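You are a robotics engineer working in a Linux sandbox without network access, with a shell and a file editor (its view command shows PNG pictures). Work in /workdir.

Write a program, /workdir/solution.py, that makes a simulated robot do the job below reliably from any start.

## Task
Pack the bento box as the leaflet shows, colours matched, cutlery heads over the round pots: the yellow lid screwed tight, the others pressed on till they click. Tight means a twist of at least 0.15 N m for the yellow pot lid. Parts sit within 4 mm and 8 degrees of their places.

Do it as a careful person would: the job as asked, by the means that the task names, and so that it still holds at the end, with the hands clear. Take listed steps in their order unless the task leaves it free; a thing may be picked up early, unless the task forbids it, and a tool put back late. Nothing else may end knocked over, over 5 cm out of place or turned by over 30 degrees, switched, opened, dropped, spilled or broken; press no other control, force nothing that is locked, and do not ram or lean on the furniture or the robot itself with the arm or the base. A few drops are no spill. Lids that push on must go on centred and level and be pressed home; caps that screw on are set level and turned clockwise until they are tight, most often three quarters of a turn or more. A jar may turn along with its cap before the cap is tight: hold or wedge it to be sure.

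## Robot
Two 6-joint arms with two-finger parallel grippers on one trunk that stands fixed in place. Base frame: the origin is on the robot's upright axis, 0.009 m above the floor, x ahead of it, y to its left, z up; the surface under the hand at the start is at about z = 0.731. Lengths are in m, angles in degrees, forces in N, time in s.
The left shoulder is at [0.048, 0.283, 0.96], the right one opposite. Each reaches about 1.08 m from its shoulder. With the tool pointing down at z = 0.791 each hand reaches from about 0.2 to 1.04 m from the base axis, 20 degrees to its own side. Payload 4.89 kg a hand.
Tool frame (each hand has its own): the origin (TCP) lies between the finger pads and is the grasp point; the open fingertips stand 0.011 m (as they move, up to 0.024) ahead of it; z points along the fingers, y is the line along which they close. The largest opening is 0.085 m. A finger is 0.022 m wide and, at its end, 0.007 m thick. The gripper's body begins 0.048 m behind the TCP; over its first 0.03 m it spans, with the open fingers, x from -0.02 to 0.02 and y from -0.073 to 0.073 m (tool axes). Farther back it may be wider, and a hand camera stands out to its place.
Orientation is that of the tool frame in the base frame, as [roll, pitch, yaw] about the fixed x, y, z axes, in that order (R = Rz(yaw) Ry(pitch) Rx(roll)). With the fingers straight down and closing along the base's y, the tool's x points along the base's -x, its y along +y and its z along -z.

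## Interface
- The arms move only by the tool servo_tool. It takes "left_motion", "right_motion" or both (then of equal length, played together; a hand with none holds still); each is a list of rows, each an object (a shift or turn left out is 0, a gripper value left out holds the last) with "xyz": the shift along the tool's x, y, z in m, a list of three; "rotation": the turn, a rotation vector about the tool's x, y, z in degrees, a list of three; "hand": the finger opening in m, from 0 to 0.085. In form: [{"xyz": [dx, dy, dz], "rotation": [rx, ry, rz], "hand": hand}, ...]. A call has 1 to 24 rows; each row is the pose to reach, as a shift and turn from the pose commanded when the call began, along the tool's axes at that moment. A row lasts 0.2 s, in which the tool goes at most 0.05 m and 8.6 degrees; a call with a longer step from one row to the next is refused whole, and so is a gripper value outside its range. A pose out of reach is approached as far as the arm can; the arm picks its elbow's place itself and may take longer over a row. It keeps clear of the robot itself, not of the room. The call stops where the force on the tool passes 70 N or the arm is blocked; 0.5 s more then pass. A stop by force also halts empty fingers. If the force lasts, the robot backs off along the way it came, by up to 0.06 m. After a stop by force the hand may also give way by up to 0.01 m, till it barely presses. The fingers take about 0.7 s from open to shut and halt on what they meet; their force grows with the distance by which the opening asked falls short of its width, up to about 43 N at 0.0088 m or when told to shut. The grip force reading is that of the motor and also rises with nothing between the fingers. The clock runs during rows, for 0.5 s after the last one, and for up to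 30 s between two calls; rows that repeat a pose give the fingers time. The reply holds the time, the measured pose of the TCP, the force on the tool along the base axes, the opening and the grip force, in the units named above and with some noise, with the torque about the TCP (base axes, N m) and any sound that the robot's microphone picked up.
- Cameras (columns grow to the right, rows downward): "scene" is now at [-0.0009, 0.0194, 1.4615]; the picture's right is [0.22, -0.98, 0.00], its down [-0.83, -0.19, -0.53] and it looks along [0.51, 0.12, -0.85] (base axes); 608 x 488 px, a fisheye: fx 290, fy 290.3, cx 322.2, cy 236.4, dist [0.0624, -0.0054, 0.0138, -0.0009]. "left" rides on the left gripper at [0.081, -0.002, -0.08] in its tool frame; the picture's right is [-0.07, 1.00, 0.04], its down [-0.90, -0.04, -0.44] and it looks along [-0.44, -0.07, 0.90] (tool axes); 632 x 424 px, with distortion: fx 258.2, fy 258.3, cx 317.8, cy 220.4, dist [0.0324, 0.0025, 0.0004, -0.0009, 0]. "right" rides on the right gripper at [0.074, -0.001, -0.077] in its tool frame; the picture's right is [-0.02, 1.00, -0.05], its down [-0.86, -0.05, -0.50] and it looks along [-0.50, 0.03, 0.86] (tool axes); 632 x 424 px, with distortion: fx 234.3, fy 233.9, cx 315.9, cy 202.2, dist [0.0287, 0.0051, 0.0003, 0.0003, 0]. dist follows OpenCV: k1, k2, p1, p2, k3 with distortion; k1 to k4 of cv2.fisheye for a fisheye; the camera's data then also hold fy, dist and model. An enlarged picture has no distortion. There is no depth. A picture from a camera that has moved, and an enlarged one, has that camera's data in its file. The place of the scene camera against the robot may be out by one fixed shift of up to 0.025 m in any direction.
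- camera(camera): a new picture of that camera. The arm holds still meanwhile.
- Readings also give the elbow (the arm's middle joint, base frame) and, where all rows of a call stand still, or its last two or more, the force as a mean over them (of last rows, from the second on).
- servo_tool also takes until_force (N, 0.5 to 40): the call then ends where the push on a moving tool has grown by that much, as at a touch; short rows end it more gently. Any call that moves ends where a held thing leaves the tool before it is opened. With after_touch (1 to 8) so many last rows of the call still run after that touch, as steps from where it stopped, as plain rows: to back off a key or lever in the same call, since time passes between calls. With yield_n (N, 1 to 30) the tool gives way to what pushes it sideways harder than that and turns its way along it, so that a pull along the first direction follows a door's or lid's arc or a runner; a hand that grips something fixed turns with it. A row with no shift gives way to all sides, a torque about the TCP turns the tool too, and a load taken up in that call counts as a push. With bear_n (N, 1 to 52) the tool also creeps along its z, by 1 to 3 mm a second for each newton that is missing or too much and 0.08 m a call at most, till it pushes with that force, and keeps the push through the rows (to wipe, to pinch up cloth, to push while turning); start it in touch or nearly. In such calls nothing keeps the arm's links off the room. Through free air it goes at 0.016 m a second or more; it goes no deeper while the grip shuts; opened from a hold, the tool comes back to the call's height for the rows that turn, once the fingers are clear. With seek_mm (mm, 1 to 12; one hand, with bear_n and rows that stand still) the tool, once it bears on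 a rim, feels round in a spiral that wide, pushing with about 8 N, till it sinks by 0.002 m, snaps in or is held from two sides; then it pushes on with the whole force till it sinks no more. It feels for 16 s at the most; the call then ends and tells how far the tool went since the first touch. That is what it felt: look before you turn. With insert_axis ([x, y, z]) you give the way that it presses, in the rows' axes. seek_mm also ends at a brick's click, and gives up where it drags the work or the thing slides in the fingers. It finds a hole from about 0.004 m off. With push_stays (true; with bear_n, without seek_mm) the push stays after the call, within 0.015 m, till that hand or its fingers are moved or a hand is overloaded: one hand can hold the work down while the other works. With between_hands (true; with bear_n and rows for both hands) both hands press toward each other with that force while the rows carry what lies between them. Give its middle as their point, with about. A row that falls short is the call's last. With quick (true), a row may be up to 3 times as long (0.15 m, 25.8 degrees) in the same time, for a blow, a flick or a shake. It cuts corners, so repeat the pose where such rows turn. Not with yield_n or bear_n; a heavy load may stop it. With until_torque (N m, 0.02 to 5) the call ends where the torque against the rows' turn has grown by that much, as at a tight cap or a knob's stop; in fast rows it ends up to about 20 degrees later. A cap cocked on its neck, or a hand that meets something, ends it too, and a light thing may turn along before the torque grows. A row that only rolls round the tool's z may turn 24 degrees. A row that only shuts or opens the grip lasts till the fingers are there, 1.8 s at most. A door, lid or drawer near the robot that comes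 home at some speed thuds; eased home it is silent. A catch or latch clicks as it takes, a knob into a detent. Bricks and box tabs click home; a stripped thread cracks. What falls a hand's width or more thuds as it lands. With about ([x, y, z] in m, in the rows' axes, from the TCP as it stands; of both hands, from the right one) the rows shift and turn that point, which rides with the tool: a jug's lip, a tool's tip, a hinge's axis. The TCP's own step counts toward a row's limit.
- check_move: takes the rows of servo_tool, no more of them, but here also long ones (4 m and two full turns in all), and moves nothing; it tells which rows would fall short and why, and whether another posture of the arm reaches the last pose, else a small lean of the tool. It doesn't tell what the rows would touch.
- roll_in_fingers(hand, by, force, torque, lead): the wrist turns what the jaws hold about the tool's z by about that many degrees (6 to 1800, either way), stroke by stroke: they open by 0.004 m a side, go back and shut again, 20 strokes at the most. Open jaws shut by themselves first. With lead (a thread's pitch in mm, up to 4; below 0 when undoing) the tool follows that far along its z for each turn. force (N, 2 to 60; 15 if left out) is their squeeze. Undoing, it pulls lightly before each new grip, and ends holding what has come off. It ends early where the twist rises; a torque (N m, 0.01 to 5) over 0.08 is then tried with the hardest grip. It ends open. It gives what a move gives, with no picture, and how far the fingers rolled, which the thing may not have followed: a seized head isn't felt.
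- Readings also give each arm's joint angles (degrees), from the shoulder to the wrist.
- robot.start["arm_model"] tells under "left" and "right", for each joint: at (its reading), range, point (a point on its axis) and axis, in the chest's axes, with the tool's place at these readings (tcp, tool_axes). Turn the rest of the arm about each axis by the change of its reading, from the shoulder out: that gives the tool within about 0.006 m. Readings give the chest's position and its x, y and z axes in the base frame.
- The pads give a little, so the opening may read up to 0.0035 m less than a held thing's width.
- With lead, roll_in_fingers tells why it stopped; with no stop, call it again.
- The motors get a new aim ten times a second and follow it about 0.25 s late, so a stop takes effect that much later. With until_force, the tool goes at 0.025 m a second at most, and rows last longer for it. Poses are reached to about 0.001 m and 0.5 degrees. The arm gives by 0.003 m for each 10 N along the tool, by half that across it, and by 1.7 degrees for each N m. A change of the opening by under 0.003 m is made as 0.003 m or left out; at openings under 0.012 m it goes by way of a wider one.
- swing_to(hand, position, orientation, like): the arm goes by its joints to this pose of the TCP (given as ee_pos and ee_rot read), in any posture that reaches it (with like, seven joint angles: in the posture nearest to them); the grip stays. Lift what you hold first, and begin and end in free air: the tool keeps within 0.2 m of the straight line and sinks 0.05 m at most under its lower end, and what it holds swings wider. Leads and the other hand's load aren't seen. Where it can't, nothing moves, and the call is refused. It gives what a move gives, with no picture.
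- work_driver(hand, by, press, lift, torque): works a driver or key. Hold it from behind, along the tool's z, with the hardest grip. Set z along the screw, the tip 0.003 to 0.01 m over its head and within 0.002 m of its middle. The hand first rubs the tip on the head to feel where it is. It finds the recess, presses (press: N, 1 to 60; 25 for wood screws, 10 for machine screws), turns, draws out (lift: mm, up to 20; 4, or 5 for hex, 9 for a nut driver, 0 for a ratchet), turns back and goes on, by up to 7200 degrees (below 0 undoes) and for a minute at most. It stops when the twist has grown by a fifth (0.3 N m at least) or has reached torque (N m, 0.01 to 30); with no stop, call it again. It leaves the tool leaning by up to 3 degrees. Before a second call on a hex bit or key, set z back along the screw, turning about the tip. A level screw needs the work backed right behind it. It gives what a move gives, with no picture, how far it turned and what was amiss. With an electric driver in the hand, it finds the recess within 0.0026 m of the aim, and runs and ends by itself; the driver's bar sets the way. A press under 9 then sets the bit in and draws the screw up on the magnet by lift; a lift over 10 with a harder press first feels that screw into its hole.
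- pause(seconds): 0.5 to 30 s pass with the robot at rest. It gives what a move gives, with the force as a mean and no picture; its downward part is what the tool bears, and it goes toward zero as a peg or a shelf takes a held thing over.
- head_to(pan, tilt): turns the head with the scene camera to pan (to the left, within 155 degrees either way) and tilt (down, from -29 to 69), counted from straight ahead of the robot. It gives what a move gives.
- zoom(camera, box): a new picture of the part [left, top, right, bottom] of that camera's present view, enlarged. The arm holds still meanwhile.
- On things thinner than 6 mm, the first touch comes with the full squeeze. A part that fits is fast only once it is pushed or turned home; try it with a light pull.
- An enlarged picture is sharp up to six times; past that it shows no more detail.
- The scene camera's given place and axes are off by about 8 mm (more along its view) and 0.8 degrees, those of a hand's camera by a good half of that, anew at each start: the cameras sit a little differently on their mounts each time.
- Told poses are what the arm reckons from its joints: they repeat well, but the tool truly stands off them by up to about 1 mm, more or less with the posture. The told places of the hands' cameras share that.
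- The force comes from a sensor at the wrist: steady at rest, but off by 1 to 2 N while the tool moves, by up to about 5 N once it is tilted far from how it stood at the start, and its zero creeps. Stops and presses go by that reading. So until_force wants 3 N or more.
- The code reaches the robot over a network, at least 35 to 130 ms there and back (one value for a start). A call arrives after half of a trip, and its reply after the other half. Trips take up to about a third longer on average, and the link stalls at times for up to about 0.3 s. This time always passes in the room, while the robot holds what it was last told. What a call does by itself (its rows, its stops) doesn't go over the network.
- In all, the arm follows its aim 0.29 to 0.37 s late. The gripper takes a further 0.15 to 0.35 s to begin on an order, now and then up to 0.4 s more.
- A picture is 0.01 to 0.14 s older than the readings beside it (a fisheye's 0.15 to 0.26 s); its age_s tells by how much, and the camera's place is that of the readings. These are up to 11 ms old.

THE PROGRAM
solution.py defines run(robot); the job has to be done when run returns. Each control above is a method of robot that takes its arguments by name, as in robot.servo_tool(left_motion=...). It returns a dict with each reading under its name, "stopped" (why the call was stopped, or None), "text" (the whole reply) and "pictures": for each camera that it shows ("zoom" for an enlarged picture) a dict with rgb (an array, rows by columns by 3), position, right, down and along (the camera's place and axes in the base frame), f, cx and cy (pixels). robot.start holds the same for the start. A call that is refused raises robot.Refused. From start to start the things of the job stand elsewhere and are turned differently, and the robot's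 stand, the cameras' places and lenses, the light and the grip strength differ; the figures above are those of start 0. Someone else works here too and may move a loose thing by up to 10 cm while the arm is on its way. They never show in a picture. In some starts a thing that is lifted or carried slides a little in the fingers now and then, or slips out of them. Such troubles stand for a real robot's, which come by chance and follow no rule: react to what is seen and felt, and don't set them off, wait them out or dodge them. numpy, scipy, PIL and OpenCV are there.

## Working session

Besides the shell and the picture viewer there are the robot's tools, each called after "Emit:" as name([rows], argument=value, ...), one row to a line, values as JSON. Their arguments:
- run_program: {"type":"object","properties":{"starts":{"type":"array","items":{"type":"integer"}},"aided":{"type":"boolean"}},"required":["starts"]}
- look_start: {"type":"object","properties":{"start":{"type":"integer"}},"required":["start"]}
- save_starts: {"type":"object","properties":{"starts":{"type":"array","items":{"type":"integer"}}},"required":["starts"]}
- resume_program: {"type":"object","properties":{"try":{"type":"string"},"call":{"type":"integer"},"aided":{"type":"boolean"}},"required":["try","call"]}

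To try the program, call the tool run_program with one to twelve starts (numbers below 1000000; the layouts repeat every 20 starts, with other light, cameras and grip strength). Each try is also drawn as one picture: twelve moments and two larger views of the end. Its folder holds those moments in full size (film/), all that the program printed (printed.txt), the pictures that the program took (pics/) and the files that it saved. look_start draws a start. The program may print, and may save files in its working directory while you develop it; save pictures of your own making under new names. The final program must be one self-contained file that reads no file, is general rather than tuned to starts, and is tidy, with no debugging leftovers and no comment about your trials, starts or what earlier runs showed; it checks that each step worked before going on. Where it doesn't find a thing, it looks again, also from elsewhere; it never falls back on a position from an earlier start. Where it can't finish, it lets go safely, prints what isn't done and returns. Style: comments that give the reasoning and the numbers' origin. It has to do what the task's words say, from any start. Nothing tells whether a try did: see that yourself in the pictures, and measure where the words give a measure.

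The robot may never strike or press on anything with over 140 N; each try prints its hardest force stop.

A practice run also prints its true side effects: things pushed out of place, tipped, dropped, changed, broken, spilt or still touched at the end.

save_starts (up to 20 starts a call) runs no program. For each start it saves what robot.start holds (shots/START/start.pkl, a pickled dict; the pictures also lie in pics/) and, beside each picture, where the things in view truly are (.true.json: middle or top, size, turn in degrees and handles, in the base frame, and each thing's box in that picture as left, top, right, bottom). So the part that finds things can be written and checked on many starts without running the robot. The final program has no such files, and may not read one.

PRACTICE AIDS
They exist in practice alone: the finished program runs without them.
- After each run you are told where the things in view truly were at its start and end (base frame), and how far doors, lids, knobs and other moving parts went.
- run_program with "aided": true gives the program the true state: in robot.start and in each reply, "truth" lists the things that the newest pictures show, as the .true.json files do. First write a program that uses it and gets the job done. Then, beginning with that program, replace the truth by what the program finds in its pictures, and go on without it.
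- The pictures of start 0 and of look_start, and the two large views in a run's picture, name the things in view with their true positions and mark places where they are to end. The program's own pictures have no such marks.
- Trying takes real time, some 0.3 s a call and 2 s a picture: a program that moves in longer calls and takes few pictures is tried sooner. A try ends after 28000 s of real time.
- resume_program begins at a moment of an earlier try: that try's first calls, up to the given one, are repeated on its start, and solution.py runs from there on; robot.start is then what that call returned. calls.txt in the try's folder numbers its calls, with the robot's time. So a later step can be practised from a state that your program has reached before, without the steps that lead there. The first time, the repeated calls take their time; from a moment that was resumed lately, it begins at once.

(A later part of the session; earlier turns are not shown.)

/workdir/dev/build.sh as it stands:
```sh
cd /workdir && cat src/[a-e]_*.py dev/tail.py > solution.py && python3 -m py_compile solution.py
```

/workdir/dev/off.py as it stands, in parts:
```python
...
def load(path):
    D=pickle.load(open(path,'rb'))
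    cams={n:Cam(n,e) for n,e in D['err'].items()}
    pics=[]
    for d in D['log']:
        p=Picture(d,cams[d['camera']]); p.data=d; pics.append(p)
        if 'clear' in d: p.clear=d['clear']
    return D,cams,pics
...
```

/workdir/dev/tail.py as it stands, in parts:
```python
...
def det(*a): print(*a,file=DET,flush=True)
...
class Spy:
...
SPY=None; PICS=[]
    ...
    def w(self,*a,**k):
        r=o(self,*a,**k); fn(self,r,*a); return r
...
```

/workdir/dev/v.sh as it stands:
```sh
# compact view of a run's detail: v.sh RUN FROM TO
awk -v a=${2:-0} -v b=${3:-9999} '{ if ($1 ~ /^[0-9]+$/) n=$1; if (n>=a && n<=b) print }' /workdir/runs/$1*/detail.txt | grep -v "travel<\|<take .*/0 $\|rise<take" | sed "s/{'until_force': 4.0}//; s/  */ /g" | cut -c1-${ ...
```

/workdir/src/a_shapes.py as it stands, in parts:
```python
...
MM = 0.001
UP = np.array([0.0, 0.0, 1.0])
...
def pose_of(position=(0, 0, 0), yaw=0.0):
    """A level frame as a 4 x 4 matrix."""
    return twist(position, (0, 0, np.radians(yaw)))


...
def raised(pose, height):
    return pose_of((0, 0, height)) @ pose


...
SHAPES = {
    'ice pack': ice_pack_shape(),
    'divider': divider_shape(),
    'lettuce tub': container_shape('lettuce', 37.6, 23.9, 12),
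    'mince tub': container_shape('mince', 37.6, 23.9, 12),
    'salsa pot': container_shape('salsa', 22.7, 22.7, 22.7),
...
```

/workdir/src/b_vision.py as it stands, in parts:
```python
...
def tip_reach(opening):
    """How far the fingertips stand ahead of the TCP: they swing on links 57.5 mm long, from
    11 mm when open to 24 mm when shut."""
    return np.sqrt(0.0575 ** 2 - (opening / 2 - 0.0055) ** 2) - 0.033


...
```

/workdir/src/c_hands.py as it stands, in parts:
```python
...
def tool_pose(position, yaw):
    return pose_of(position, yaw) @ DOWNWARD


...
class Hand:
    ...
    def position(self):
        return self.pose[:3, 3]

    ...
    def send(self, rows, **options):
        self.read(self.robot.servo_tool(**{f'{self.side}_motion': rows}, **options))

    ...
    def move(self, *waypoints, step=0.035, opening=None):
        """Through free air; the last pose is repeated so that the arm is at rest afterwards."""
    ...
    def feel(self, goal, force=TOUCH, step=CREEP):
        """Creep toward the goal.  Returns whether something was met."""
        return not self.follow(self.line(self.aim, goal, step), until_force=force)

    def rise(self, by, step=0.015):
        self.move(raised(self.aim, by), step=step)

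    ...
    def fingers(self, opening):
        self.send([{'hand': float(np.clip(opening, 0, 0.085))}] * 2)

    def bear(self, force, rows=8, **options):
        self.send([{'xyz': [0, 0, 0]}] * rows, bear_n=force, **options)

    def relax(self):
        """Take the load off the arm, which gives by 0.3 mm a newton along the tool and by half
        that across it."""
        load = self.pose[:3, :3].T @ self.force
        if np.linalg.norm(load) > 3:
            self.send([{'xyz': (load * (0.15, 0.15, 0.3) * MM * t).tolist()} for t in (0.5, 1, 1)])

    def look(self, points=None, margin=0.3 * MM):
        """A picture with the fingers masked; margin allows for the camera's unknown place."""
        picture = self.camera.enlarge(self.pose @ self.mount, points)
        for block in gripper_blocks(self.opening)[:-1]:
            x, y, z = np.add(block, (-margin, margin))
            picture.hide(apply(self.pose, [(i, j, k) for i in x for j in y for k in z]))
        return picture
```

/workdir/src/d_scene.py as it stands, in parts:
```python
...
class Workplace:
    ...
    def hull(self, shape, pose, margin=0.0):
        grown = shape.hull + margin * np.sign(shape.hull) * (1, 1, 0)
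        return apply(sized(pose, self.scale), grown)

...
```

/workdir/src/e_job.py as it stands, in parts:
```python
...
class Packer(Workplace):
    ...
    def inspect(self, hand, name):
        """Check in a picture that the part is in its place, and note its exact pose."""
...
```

```bash
cd /workdir; W=330 sh dev/v.sh 016 | cut -c1-200
```

```text
301 r move 22 p [461.8 -38.8 813.4] [-180.0 0.1 -39.9] F [-0.6 0.4 0.1] T [-0.03 -0.09 0.02] w 37.2/0 
302 r feel 11 p [461.7 -38.4 801.7] [-180.0 0.1 -40.0] F [-0.2 -0.1 0.9] T [0.02 -0.02 0.02] w 37.2/0 stopped in row 11 
 truth [('bento ', -91.0, 0.769, {}), ('dressi', 25.0, 0.755, {}), ('yellow', -25.0, 0.773, {})]
304 r bear 8 {'bear_n': 22} p [463.8 -36.8 801.9] [179.8 0.1 -39.9] F [1.7 3.3 20.4] T [0.01 0.07 0.00] w 30.8/15 
305 r 10 {'bear_n': 22, 'until_torque': 0.08} p [463.0 -38.1 799.8] [179.1 0.0 -47.3] F [0.5 0.4 6.0] T [-0.11 0.21 -0.03] w 38.1/2 stopped in row 4 (right hand): the torque grew by the amount asked; 
 truth [('bento ', -91.0, 0.769, {}), ('dressi', 24.0, 0.757, {}), ('yellow', -33.0, 0.774, {})]
307 r bear 8 {'bear_n': 22} p [463.3 -38.4 797.1] [178.9 0.1 -47.3] F [-0.9 -0.3 9.6] T [-0.08 0.06 0.01] w 40.0/7 stopped in row 8 (right hand): the held thing left the tool; the commanded pose is no
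308 r 10 {'bear_n': 22, 'until_torque': 0.12} p [464.6 -37.9 793.8] [178.7 0.1 -54.7] F [0.8 1.2 3.6] T [0.03 -0.04 -0.02] w 38.9/1 stopped in row 4 (right hand): the held thing left the tool; the com
 truth [('bento ', -91.0, 0.769, {}), ('dressi', 18.0, 0.756, {}), ('yellow', -41.0, 0.774, {})]
310 r bear 8 {'bear_n': 22} p [465.3 -37.6 791.9] [178.3 0.1 -54.7] F [0.2 0.4 3.3] T [-0.03 -0.09 0.00] w 40.0/2 stopped in row 4 (right hand): the held thing left the tool; the commanded pose is now
311 r 10 {'bear_n': 22, 'until_torque': 0.16} p [466.8 -36.6 791.4] [178.5 0.2 -59.1] F [0.1 0.8 2.8] T [0.04 -0.11 -0.01] w 36.1/2 stopped in row 4 (right hand): the torque grew by the amount asked; 
 truth [('bento ', -91.0, 0.769, {}), ('dressi', 17.0, 0.755, {}), ('yellow', -43.0, 0.773, {})]
313 r bear 8 {'bear_n': 50} p [467.0 -36.1 789.5] [176.6 0.4 -58.5] F [-3.8 -4.7 51.1] T [-0.64 1.33 0.10] w 42.0/14 
314 r 10 {'bear_n': 50, 'until_torque': 0.15} p [468.3 -36.2 789.7] [176.5 0.5 -58.6] F [0.0 0.0 3.5] T [0.05 -0.04 -0.02] w 39.5/2 stopped in row 2 (right hand): the torque grew by the amount asked; 
 truth [('bento ', -91.0, 0.769, {}), ('dressi', 16.0, 0.755, {}), ('yellow', -44.0, 0.773, {})]
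316 r bear 8 {'bear_n': 50} p [469.7 -34.6 764.9] [179.1 0.4 -58.6] F [-2.0 0.1 48.2] T [0.40 -0.94 0.04] w 42.8/4 
317 r 10 {'bear_n': 50, 'until_torque': 0.2} p [469.8 -34.2 765.2] [179.1 0.2 -59.9] F [-1.5 -1.5 5.3] T [0.12 -0.04 0.03] w 42.0/2 stopped in row 3 (right hand): the torque grew by the amount asked; 
 truth [('bento ', -91.0, 0.769, {}), ('dressi', 14.0, 0.755, {}), ('yellow', -46.0, 0.773, {})]
319 r bear 8 {'bear_n': 50} p [472.3 -32.6 762.4] [-179.8 0.2 -59.6] F [-1.5 -2.0 46.1] T [0.51 -1.06 0.12] w 43.1/5 
320 r 10 {'bear_n': 50, 'until_torque': 0.25} p [472.8 -32.3 762.8] [179.9 0.2 -60.9] F [-1.1 -0.6 4.8] T [-0.04 0.00 -0.01] w 42.3/3 stopped in row 3 (right hand): the torque grew by the amount asked
 truth [('bento ', -92.0, 0.769, {}), ('dressi', 12.0, 0.755, {}), ('yellow', -48.0, 0.773, {})]
322 r bear 8 {'bear_n': 50} p [474.2 -31.5 762.4] [-179.8 0.3 -60.3] F [-8.4 -3.8 49.4] T [-0.15 0.34 0.24] w 42.8/4 
323 r 10 {'bear_n': 50, 'until_torque': 0.3} p [474.7 -31.0 762.8] [-179.8 0.5 -60.7] F [-1.8 -0.6 4.1] T [0.06 -0.09 -0.02] w 42.3/2 stopped in row 3 (right hand): the torque grew by the amount asked
 truth [('bento ', -92.0, 0.769, {}), ('dressi', 11.0, 0.755, {}), ('yellow', -49.0, 0.773, {})]
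325 r bear 8 {'bear_n': 50} p [476.2 -30.4 762.5] [-179.7 0.4 -60.2] F [-8.0 -7.5 52.3] T [-0.19 0.46 0.03] w 43.1/6 
326 r 10 {'bear_n': 50, 'until_torque': 0.36} p [476.6 -30.2 763.0] [-179.7 0.4 -60.4] F [-2.6 -1.0 3.8] T [0.06 -0.08 -0.02] w 42.3/3 stopped in row 2 (right hand): the torque grew by the amount aske
 truth [('bento ', -92.0, 0.769, {}), ('dressi', 11.0, 0.755, {}), ('yellow', -49.0, 0.773, {})]
328 r relax 3 p [476.4 -30.4 764.6] [-179.7 0.4 -60.2] F [-0.5 -0.2 4.5] T [0.00 -0.06 0.01] w 42.0/1 
329 r move<rise 5 p [476.3 -30.1 813.1] [-179.7 0.4 -60.2] F [-0.1 -0.2 -0.6] T [0.03 0.01 0.00] w 36.7/0 
330 r move<inspect 19 p [476.6 -30.5 879.4] [-179.9 0.3 179.3] F [-0.8 0.0 -0.2] T [0.00 -0.11 0.00] w 85.1/0 
 332 fit find_box box 0.79 d [-2.9 7.1 0.0] [0.0 0.0 -1.1] at [513.2 24.0 731.1] -91.8
333 r move<inspect 3 p [522.6 -37.0 880.1] [179.8 0.1 179.3] F [-0.3 0.0 0.2] T [-0.01 -0.01 0.01] w 85.1/0 
 334 fit inspect yellow lid 1.00 d [-1.3 0.7 0.6] [-0.1 0.3 0.0] at [465.7 -35.5 767.2] -1.8
 334 fit inspect yellow lid 1.00 d [-1.2 0.7 0.0] [0.0 0.0 0.0] at [465.8 -35.5 766.6] -1.8
```

```bash
cd /workdir; cat > dev/x2.py <<'E'
hand=w.hands[1]
pose=pose_of((0.461,-0.039,0.7667))
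width=45*w.mm
def tr():
    hand.look(w.hull(SHAPES['yellow lid'],pose,60))
    det('  truth',[(t['name'][:6],t['yaw'],t['centre'][2]) for t in SPY.truth if t['name'] in('yellow pot lid','dressing pot')])
for P,Ts in ((22,(0.08,0.12,0.16)),(36,(0.15,0.2,0.25)),(50,(0.2,0.25,0.32))):
    goal=tool_pose((*hand.position[:2],pose[2,3]+4.0*w.mm+tip_reach(width)),25)
    if P==22: goal[:2,3]=pose[:2,3]
    hand.move(raised(goal,0.01),opening=width+0.006)
    hand.feel(goal)
    hand.fingers(width-0.012)
    for T in Ts:
        hand.bear(P,3)
        if hand.position[2]<goal[2,3]-0.006: break
        hand.send([{'rotation':[0,0,t*2.5]} for t in range(1,8)],bear_n=P,until_torque=T)
        hand.relax()
        tr()
    hand.relax(); hand.fingers(width+0.006)
hand.rise(0.05)
w.inspect(hand,'yellow lid')
E
sh dev/build.sh
```

```text
(no output)
```

Emit:
resume_program(try="014_start0", call=323, aided=true)

```text
start 0: the program ran to its end; ended at 674 s after 36 calls; force stops 0; side effects: none; picture: runs/017_start0/film.png
truly, at the start (base frame, m): bento box middle [0.504, 0.025, 0.769], turned -91.0 degrees; ice pack middle [0.371, -0.044, 0.754], turned 178.0 degrees; divider middle [0.541, -0.193, 0.76], turned 81.0 degrees; divider middle [0.578, -0.199, 0.76], turned 81.0 degrees; lettuce tub middle [0.671, -0.272, 0.751], turned 143.0 degrees; mince tub middle [0.34, -0.192, 0.751], turned -157.0 degrees; salsa pot middle [0.396, -0.312, 0.751], turned -88.0 degrees; dressing pot middle [0.668, -0.004, 0.751], turned 33.0 degrees; travel fork middle [0.345, 0.497, 0.736], turned -89.0 degrees; travel spoon middle [0.428, 0.261, 0.736], turned -77.0 degrees; cutlery rest middle [0.558, 0.434, 0.739], turned -11.0 degrees; green tub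 lid middle [0.474, -0.16, 0.737], turned -109.0 degrees; brown tub lid middle [0.717, -0.443, 0.737], turned 179.0 degrees; red pot lid middle [0.502, -0.358, 0.737], turned -173.0 degrees; yellow pot lid middle [0.54, -0.463, 0.737], turned -97.0 degrees; bento lid middle [0.598, 0.269, 0.75], turned 3.0 degrees
truly, at the end (base frame, m): bento box middle [0.507, 0.022, 0.769], turned -91.0 degrees; ice pack middle [0.508, 0.021, 0.758], turned 89.0 degrees; divider middle [0.508, 0.081, 0.758], turned 90.0 degrees; divider middle [0.507, -0.039, 0.758], turned -92.0 degrees; lettuce tub middle [0.553, 0.083, 0.755], turned -91.0 degrees; mince tub middle [0.463, 0.084, 0.755], turned -91.0 degrees; salsa pot middle [0.552, -0.04, 0.755], turned -89.0 degrees; dressing pot middle [0.46, -0.04, 0.755], turned 26.0 degrees; travel fork middle [0.345, 0.497, 0.736], turned -89.0 degrees; travel spoon middle [0.428, 0.261, 0.736], turned -77.0 degrees; cutlery rest middle [0.558, 0.434, 0.739], turned -11.0 degrees; green tub lid middle [0.474, -0.16, 0.737], turned -109.0 degrees; brown tub lid middle [0.717, -0.443, 0.737], turned 179.0 degrees; red pot lid middle [0.552, -0.04, 0.773], turned -174.0 degrees; yellow pot lid middle [0.46, -0.04, 0.773], turned -39.0 degrees; bento lid middle [0.598, 0.269, 0.75], turned 3.0 degrees
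left: [['green lid', 'brown lid'], ['cutlery rest'], ['spoon', 'fork'], ['box lid']] calls 335 cpu 1
```

```bash
cd /workdir; W=330 sh dev/v.sh 017 | grep -v "r relax" | cut -c1-170
```

```text
301 r move 5 p [461.1 -38.5 802.6] [-180.0 -0.2 -154.9] F [-0.4 0.2 -0.3] T [-0.04 -0.04 0.02] w 53.2/0 
302 r feel 6 p [461.0 -38.3 792.1] [-180.0 -0.2 -154.9] F [0.1 -0.1 -0.1] T [0.00 0.03 0.01] w 53.2/0 
303 r fingers 2 p [461.0 -38.4 792.3] [-180.0 -0.2 -154.9] F [0.0 -0.3 0.8] T [0.02 0.00 0.02] w 46.8/42 
304 r bear 3 {'bear_n': 22} p [461.1 -38.3 792.2] [-180.0 -0.1 -154.9] F [-4.9 -3.8 23.1] T [-0.06 0.14 0.01] w 46.8/43 
305 r 7 {'bear_n': 22, 'until_torque': 0.08} p [461.2 -38.3 792.2] [-179.9 0.1 -160.9] F [-0.2 -0.3 1.2] T [0.05 -0.02 0.01] w 46.8/42 stopped in row 3 (right hand): the 
 truth [('dressi', 25.0, 0.755), ('yellow', -31.0, 0.773)]
307 r bear 3 {'bear_n': 22} p [461.2 -38.2 791.9] [-179.9 0.2 -160.8] F [-4.9 -3.8 23.1] T [-0.02 0.04 0.00] w 46.8/43 
308 r 7 {'bear_n': 22, 'until_torque': 0.12} p [461.5 -38.1 791.8] [-179.6 0.1 -165.9] F [-0.6 -0.5 1.9] T [0.04 -0.08 0.01] w 46.8/43 stopped in row 3 (right hand): the 
 truth [('dressi', 25.0, 0.755), ('yellow', -35.0, 0.773)]
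310 r bear 3 {'bear_n': 22} p [461.5 -38.0 791.6] [-179.6 0.2 -165.7] F [-4.7 -3.1 19.6] T [-0.03 -0.03 0.02] w 46.8/42 
311 r 7 {'bear_n': 22, 'until_torque': 0.16} p [461.6 -38.1 791.4] [-179.4 0.5 -169.4] F [-0.8 0.1 2.1] T [-0.07 -0.12 0.01] w 46.8/42 stopped in row 3 (right hand): the 
 truth [('dressi', 25.0, 0.755), ('yellow', -39.0, 0.773)]
313 r fingers 2 p [461.5 -38.1 791.4] [-179.4 0.4 -169.2] F [-0.8 0.5 0.4] T [-0.09 -0.11 0.03] w 53.5/0 
314 r move 4 p [461.8 -38.1 801.9] [-179.9 0.1 -154.8] F [-0.6 -0.5 -0.4] T [0.08 -0.06 0.01] w 53.5/0 
315 r feel 5 p [461.7 -37.9 791.9] [-179.8 0.1 -154.8] F [-0.6 0.5 0.5] T [-0.07 -0.07 0.02] w 53.5/0 
316 r fingers 2 p [461.8 -37.9 792.0] [-179.9 0.1 -154.8] F [-0.1 0.2 1.0] T [-0.06 -0.03 0.02] w 47.3/43 
317 r bear 3 {'bear_n': 36} p [462.7 -37.7 788.3] [-179.8 0.3 -154.8] F [-1.7 -2.2 21.0] T [-0.04 0.13 0.06] w 47.3/42 
318 r 7 {'bear_n': 36, 'until_torque': 0.15} p [462.5 -37.7 785.2] [-179.8 0.5 -156.4] F [-0.5 -0.1 0.4] T [0.02 -0.06 0.01] w 47.3/43 stopped in row 3 (right hand): the 
 truth [('dressi', 27.0, 0.756), ('yellow', -38.0, 0.774)]
320 r bear 3 {'bear_n': 36} p [463.8 -37.1 781.5] [-179.7 0.8 -156.2] F [-4.3 -3.5 25.6] T [-0.10 0.06 0.03] w 47.3/43 
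322 r fingers 2 p [463.5 -37.6 781.3] [-179.8 0.6 -156.3] F [-0.3 0.5 0.0] T [-0.06 -0.04 0.01] w 52.9/0 
323 r move 2 p [462.5 -37.8 800.9] [180.0 -0.3 -155.3] F [-0.2 -0.1 -0.1] T [-0.01 -0.01 0.01] w 52.9/0 
324 r feel 5 p [463.5 -37.7 791.8] [-180.0 -0.4 -155.3] F [-0.7 0.0 -0.5] T [0.00 -0.08 0.02] w 52.9/0 
325 r fingers 2 p [463.5 -37.7 791.9] [-180.0 -0.4 -155.3] F [-0.4 -0.4 0.1] T [0.02 -0.06 0.01] w 47.3/43 
326 r bear 3 {'bear_n': 50} p [465.1 -36.8 785.4] [-180.0 0.1 -155.1] F [-2.9 -0.7 26.2] T [-0.02 0.14 0.04] w 47.3/42 
328 r fingers 2 p [463.7 -37.6 785.0] [-180.0 0.1 -155.2] F [-0.2 -0.3 0.0] T [0.05 0.00 0.02] w 52.9/0 
329 r move<rise 5 p [463.0 -38.1 832.0] [-180.0 0.1 -155.2] F [-0.5 0.2 -0.2] T [-0.02 -0.06 0.00] w 52.9/0 
330 r move<inspect 5 p [463.0 -37.8 880.2] [-180.0 -0.2 179.4] F [-0.4 -0.1 -0.7] T [0.01 -0.05 0.00] w 85.1/0 
 332 fit find_box box 0.86 d [-1.0 0.9 0.4] [0.0 0.0 -0.2] at [506.9 22.2 731.5] -91.0
333 r move<inspect 3 p [517.7 -39.7 879.9] [179.9 -0.2 179.4] F [-0.2 0.2 -0.6] T [-0.02 0.00 0.02] w 85.1/0 
 334 fit inspect yellow lid 1.00 d [-1.7 -0.4 0.7] [0.0 0.2 0.0] at [459.8 -39.1 767.3] -1.0
 334 fit inspect yellow lid 1.00 d [-1.6 -0.4 0.0] [0.0 0.0 0.0] at [459.9 -39.1 766.6] -1.0
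```

```bash
cd /workdir; cat > dev/x2.py <<'E'
hand=w.hands[1]
pose=pose_of((0.4606,-0.0388,0.7667))
def tr():
    hand.look(w.hull(SHAPES['yellow lid'],pose,60))
    det('  truth',[(t['name'][:6],t['yaw'],t['centre'][2]) for t in SPY.truth if t['name'] in('yellow pot lid','dressing pot')])
for op in (0.0,0.014):
    goal=tool_pose(pose[:3,3]+(11*w.mm+tip_reach(op))*UP,60)
    hand.move(raised(goal,0.012),opening=op); hand.fingers(op)
    hand.feel(raised(goal,-0.004),step=1.5*MM)
    for P,T in ((50,0.15),(50,0.2),(50,0.25),(50,0.3),(50,0.36)):
        hand.bear(P,4)
        hand.send([{'rotation':[0,0,t*2.5]} for t in range(1,9)],bear_n=P,until_torque=T)
        st=hand.stopped
        hand.relax()
        tr()
        if not st: break
    hand.rise(0.02)
hand.rise(0.04)
w.inspect(hand,'yellow lid')
E
sh dev/build.sh
```

```text
(no output)
```

Emit:
resume_program(try="014_start0", call=323, aided=true)

```text
start 0: the program ran to its end; ended at 709 s after 56 calls; force stops 0; side effects: none; picture: runs/018_start0/film.png
truly, at the start (base frame, m): bento box middle [0.504, 0.025, 0.769], turned -91.0 degrees; ice pack middle [0.371, -0.044, 0.754], turned 178.0 degrees; divider middle [0.541, -0.193, 0.76], turned 81.0 degrees; divider middle [0.578, -0.199, 0.76], turned 81.0 degrees; lettuce tub middle [0.671, -0.272, 0.751], turned 143.0 degrees; mince tub middle [0.34, -0.192, 0.751], turned -157.0 degrees; salsa pot middle [0.396, -0.312, 0.751], turned -88.0 degrees; dressing pot middle [0.668, -0.004, 0.751], turned 33.0 degrees; travel fork middle [0.345, 0.497, 0.736], turned -89.0 degrees; travel spoon middle [0.428, 0.261, 0.736], turned -77.0 degrees; cutlery rest middle [0.558, 0.434, 0.739], turned -11.0 degrees; green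 tub lid middle [0.474, -0.16, 0.737], turned -109.0 degrees; brown tub lid middle [0.717, -0.443, 0.737], turned 179.0 degrees; red pot lid middle [0.502, -0.358, 0.737], turned -173.0 degrees; yellow pot lid middle [0.54, -0.463, 0.737], turned -97.0 degrees; bento lid middle [0.598, 0.269, 0.75], turned 3.0 degrees
truly, at the end (base frame, m): bento box middle [0.512, 0.025, 0.769], turned -91.0 degrees; ice pack middle [0.513, 0.025, 0.758], turned 89.0 degrees; divider middle [0.512, 0.085, 0.758], turned 90.0 degrees; divider middle [0.512, -0.036, 0.758], turned -91.0 degrees; lettuce tub middle [0.558, 0.086, 0.755], turned -91.0 degrees; mince tub middle [0.468, 0.087, 0.755], turned -91.0 degrees; salsa pot middle [0.557, -0.037, 0.755], turned -89.0 degrees; dressing pot middle [0.467, -0.036, 0.755], turned 14.0 degrees; travel fork middle [0.345, 0.497, 0.736], turned -89.0 degrees; travel spoon middle [0.428, 0.261, 0.736], turned -77.0 degrees; cutlery rest middle [0.558, 0.434, 0.739], turned -11.0 degrees; green tub lid middle [0.474, -0.16, 0.737], turned -109.0 degrees; brown tub lid middle [0.717, -0.443, 0.737], turned 179.0 degrees; red pot lid middle [0.557, -0.037, 0.773], turned -174.0 degrees; yellow pot lid middle [0.467, -0.036, 0.773], turned -65.0 degrees; bento lid middle [0.598, 0.269, 0.75], turned 3.0 degrees
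left: [['green lid', 'brown lid'], ['cutlery rest'], ['spoon', 'fork'], ['box lid']] calls 355 cpu 1
```

```bash
cd /workdir; W=330 sh dev/v.sh 018 | grep -v "r relax" | cut -c1-170
```

```text
301 r move 10 p [461.1 -38.4 814.4] [179.9 -0.2 -120.2] F [-0.5 -0.4 0.3] T [0.09 -0.05 0.02] w 0.0/22 
302 r fingers 2 p [461.0 -38.4 814.4] [179.9 -0.2 -120.2] F [-0.7 -0.1 0.3] T [0.04 -0.07 0.03] w 0.0/22 
303 r feel 11 p [461.2 -38.3 802.4] [179.9 -0.2 -120.2] F [-0.5 -0.2 0.9] T [0.03 -0.07 0.02] w 0.0/32 stopped in row 11 
304 r bear 4 {'bear_n': 50} p [461.2 -38.3 801.8] [-179.9 -0.1 -120.2] F [-11.5 -8.1 48.8] T [-0.16 0.20 0.03] w 0.0/33 
305 r 8 {'bear_n': 50, 'until_torque': 0.15} p [462.1 -38.1 802.5] [179.8 0.0 -133.2] F [-2.4 -1.3 3.6] T [-0.02 0.04 0.02] w 0.0/33 stopped in row 6 (right hand): the to
 truth [('dressi', 25.0, 0.755), ('yellow', -38.0, 0.773)]
308 r bear 4 {'bear_n': 50} p [462.3 -37.9 801.6] [-179.9 0.3 -133.1] F [-8.0 -6.9 50.5] T [-0.14 0.13 0.01] w 0.0/33 
309 r 8 {'bear_n': 50, 'until_torque': 0.2} p [463.0 -38.0 802.4] [-179.8 0.1 -136.9] F [-2.2 -0.9 3.2] T [-0.02 0.03 0.02] w 0.0/34 stopped in row 3 (right hand): the to
 truth [('dressi', 25.0, 0.755), ('yellow', -41.0, 0.773)]
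312 r bear 4 {'bear_n': 50} p [462.5 -37.5 801.8] [-179.6 0.3 -136.8] F [-10.8 -7.7 49.0] T [-0.21 0.31 0.01] w 0.0/33 
313 r 8 {'bear_n': 50, 'until_torque': 0.25} p [463.8 -37.3 802.5] [-179.5 0.2 -142.8] F [-3.0 -1.1 2.6] T [-0.06 -0.09 0.01] w 0.0/33 stopped in row 4 (right hand): the 
 truth [('dressi', 25.0, 0.755), ('yellow', -47.0, 0.773)]
316 r bear 4 {'bear_n': 50} p [463.6 -37.0 801.9] [-179.3 0.3 -142.6] F [-8.1 -5.4 39.2] T [-0.28 0.26 0.00] w 0.0/33 
317 r 8 {'bear_n': 50, 'until_torque': 0.3} p [464.8 -37.1 802.4] [-179.6 0.6 -154.3] F [-2.0 -1.4 3.6] T [0.00 -0.01 0.02] w 0.0/33 stopped in row 7 (right hand): the to
 truth [('dressi', 24.0, 0.755), ('yellow', -55.0, 0.773)]
320 r bear 4 {'bear_n': 50} p [464.8 -36.8 801.5] [-179.5 0.6 -154.0] F [-10.1 -7.2 47.9] T [-0.17 0.26 0.02] w 0.0/33 
321 r 8 {'bear_n': 50, 'until_torque': 0.36} p [466.1 -37.3 801.7] [179.9 0.8 -173.5] F [-7.4 -7.9 50.2] T [-0.19 0.39 0.25] w 0.0/33 
 truth [('dressi', 19.0, 0.755), ('yellow', -60.0, 0.773)]
324 r move<rise 3 p [463.6 -38.1 816.6] [-179.8 0.7 -173.9] F [0.2 -0.2 -0.2] T [0.04 0.05 0.00] w 0.0/23 
325 r move 9 p [460.2 -39.2 814.8] [179.8 0.0 -119.7] F [-0.3 0.5 -0.6] T [-0.06 -0.03 0.01] w 14.0/0 
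326 r fingers 2 p [460.2 -39.2 814.8] [179.8 0.0 -119.8] F [-0.5 0.6 -0.5] T [-0.08 -0.05 0.01] w 14.0/0 
327 r feel 11 p [460.7 -38.9 803.0] [179.8 0.0 -119.8] F [-0.3 -0.3 0.4] T [0.07 -0.05 0.03] w 14.0/0 stopped in row 11 
328 r bear 4 {'bear_n': 50} p [461.5 -38.3 801.8] [179.9 0.1 -120.2] F [-6.5 -4.2 39.4] T [-0.11 0.15 0.05] w 13.2/9 
329 r 8 {'bear_n': 50, 'until_torque': 0.15} p [462.7 -38.4 802.7] [179.8 0.0 -121.1] F [-1.1 -1.8 3.2] T [-0.05 -0.02 -0.01] w 11.2/0 stopped in row 3 (right hand): the 
 truth [('dressi', 17.0, 0.755), ('yellow', -62.0, 0.773)]
332 r bear 4 {'bear_n': 50} p [463.4 -37.5 799.6] [-179.8 0.4 -121.0] F [-6.5 -3.9 40.6] T [-0.15 0.11 0.02] w 17.9/8 
333 r 8 {'bear_n': 50, 'until_torque': 0.2} p [463.9 -37.5 801.3] [-179.9 0.3 -122.1] F [-3.2 -2.7 9.2] T [0.01 0.04 -0.01] w 13.2/3 stopped in row 3 (right hand): the to
 truth [('dressi', 18.0, 0.755), ('yellow', -61.0, 0.773)]
336 r bear 4 {'bear_n': 50} p [464.2 -36.9 801.3] [-179.8 0.5 -121.8] F [-8.4 -3.7 47.3] T [-0.15 0.24 0.00] w 16.0/6 
337 r 8 {'bear_n': 50, 'until_torque': 0.25} p [464.9 -37.0 802.9] [-179.9 0.5 -122.4] F [-1.1 -1.0 4.1] T [-0.04 0.02 0.01] w 11.5/0 stopped in row 2 (right hand): the t
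 truth [('dressi', 18.0, 0.755), ('yellow', -61.0, 0.773)]
340 r bear 4 {'bear_n': 50} p [465.7 -35.5 799.9] [-179.7 0.8 -122.2] F [-9.9 -3.6 43.8] T [-0.12 0.22 0.01] w 17.6/9 
341 r 8 {'bear_n': 50, 'until_torque': 0.3} p [467.0 -35.4 800.9] [-179.7 0.9 -133.7] F [-2.3 -1.9 6.6] T [-0.02 0.05 -0.02] w 15.1/0 stopped in row 7 (right hand): the t
 truth [('dressi', 18.0, 0.755), ('yellow', -61.0, 0.773)]
344 r bear 4 {'bear_n': 50} p [467.7 -35.7 801.9] [-179.7 0.7 -133.4] F [-9.2 -6.8 46.6] T [-0.20 0.41 -0.01] w 13.2/2 
345 r 8 {'bear_n': 50, 'until_torque': 0.36} p [468.2 -34.9 802.8] [179.9 0.6 -138.7] F [-2.2 -1.0 3.5] T [-0.04 0.08 -0.01] w 12.3/0 stopped in row 4 (right hand): the t
 truth [('dressi', 14.0, 0.755), ('yellow', -65.0, 0.773)]
348 r move<rise 3 p [467.9 -35.0 822.9] [-179.9 0.9 -138.7] F [-0.4 0.0 -0.5] T [0.01 -0.03 0.00] w 12.9/0 
349 r move<rise 4 p [468.2 -35.0 862.6] [-179.9 0.9 -138.7] F [-0.2 0.1 -0.4] T [0.00 -0.02 0.00] w 12.9/0 
350 r move<inspect 8 p [468.0 -35.3 879.9] [179.9 0.1 179.1] F [-0.2 0.1 -0.4] T [0.00 0.00 -0.01] w 84.8/0 
 352 fit find_box box 0.84 d [-3.9 5.5 0.3] [0.0 0.0 0.0] at [511.6 25.0 731.4] -90.7
353 r move<inspect 3 p [522.2 -37.6 880.1] [179.9 0.1 179.2] F [-0.8 0.8 -0.2] T [-0.13 -0.12 0.01] w 84.8/0 
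 354 fit inspect yellow lid 1.00 d [-0.0 1.2 0.5] [0.0 0.2 -0.0] at [466.5 -34.9 767.1] -0.7
 354 fit inspect yellow lid 1.00 d [0.0 1.2 0.0] [0.0 0.0 0.0] at [466.6 -34.9 766.6] -0.7
```

```bash
cd /workdir; python3 - <<'E'
import json,glob,cv2,numpy as np
ims=[]
for s in range(10):
    f=sorted(glob.glob(f'shots/{s}/pics/*scene*.true.json'))[0]
    d=json.load(open(f)); d=d if isinstance(d,list) else d.get('things',d)
    print(s,len(d),[(t['name'],t['tilt']) for t in d if t['tilt']], round(d[0]['size'][0]/0.227,3))
    if s in (4,5,7,9):
        im=cv2.imread(f.replace('.true.json','.png')); ims.append(cv2.resize(im[20:320,130:560],None,fx=1.8,fy=1.8,interpolation=cv2.INTER_CUBIC))
cv2.imwrite('/tmp/m.png',np.vstack([np.hstack(ims[:2]),np.hstack(ims[2:])]))
E
```

```text
0 16 [] 1.044
1 16 [] 1.009
2 16 [] 1.057
3 16 [] 1.035
4 16 [] 1.013
5 16 [] 1.053
6 16 [] 1.04
7 16 [] 1.018
8 16 [] 1.07
9 16 [] 0.925
```

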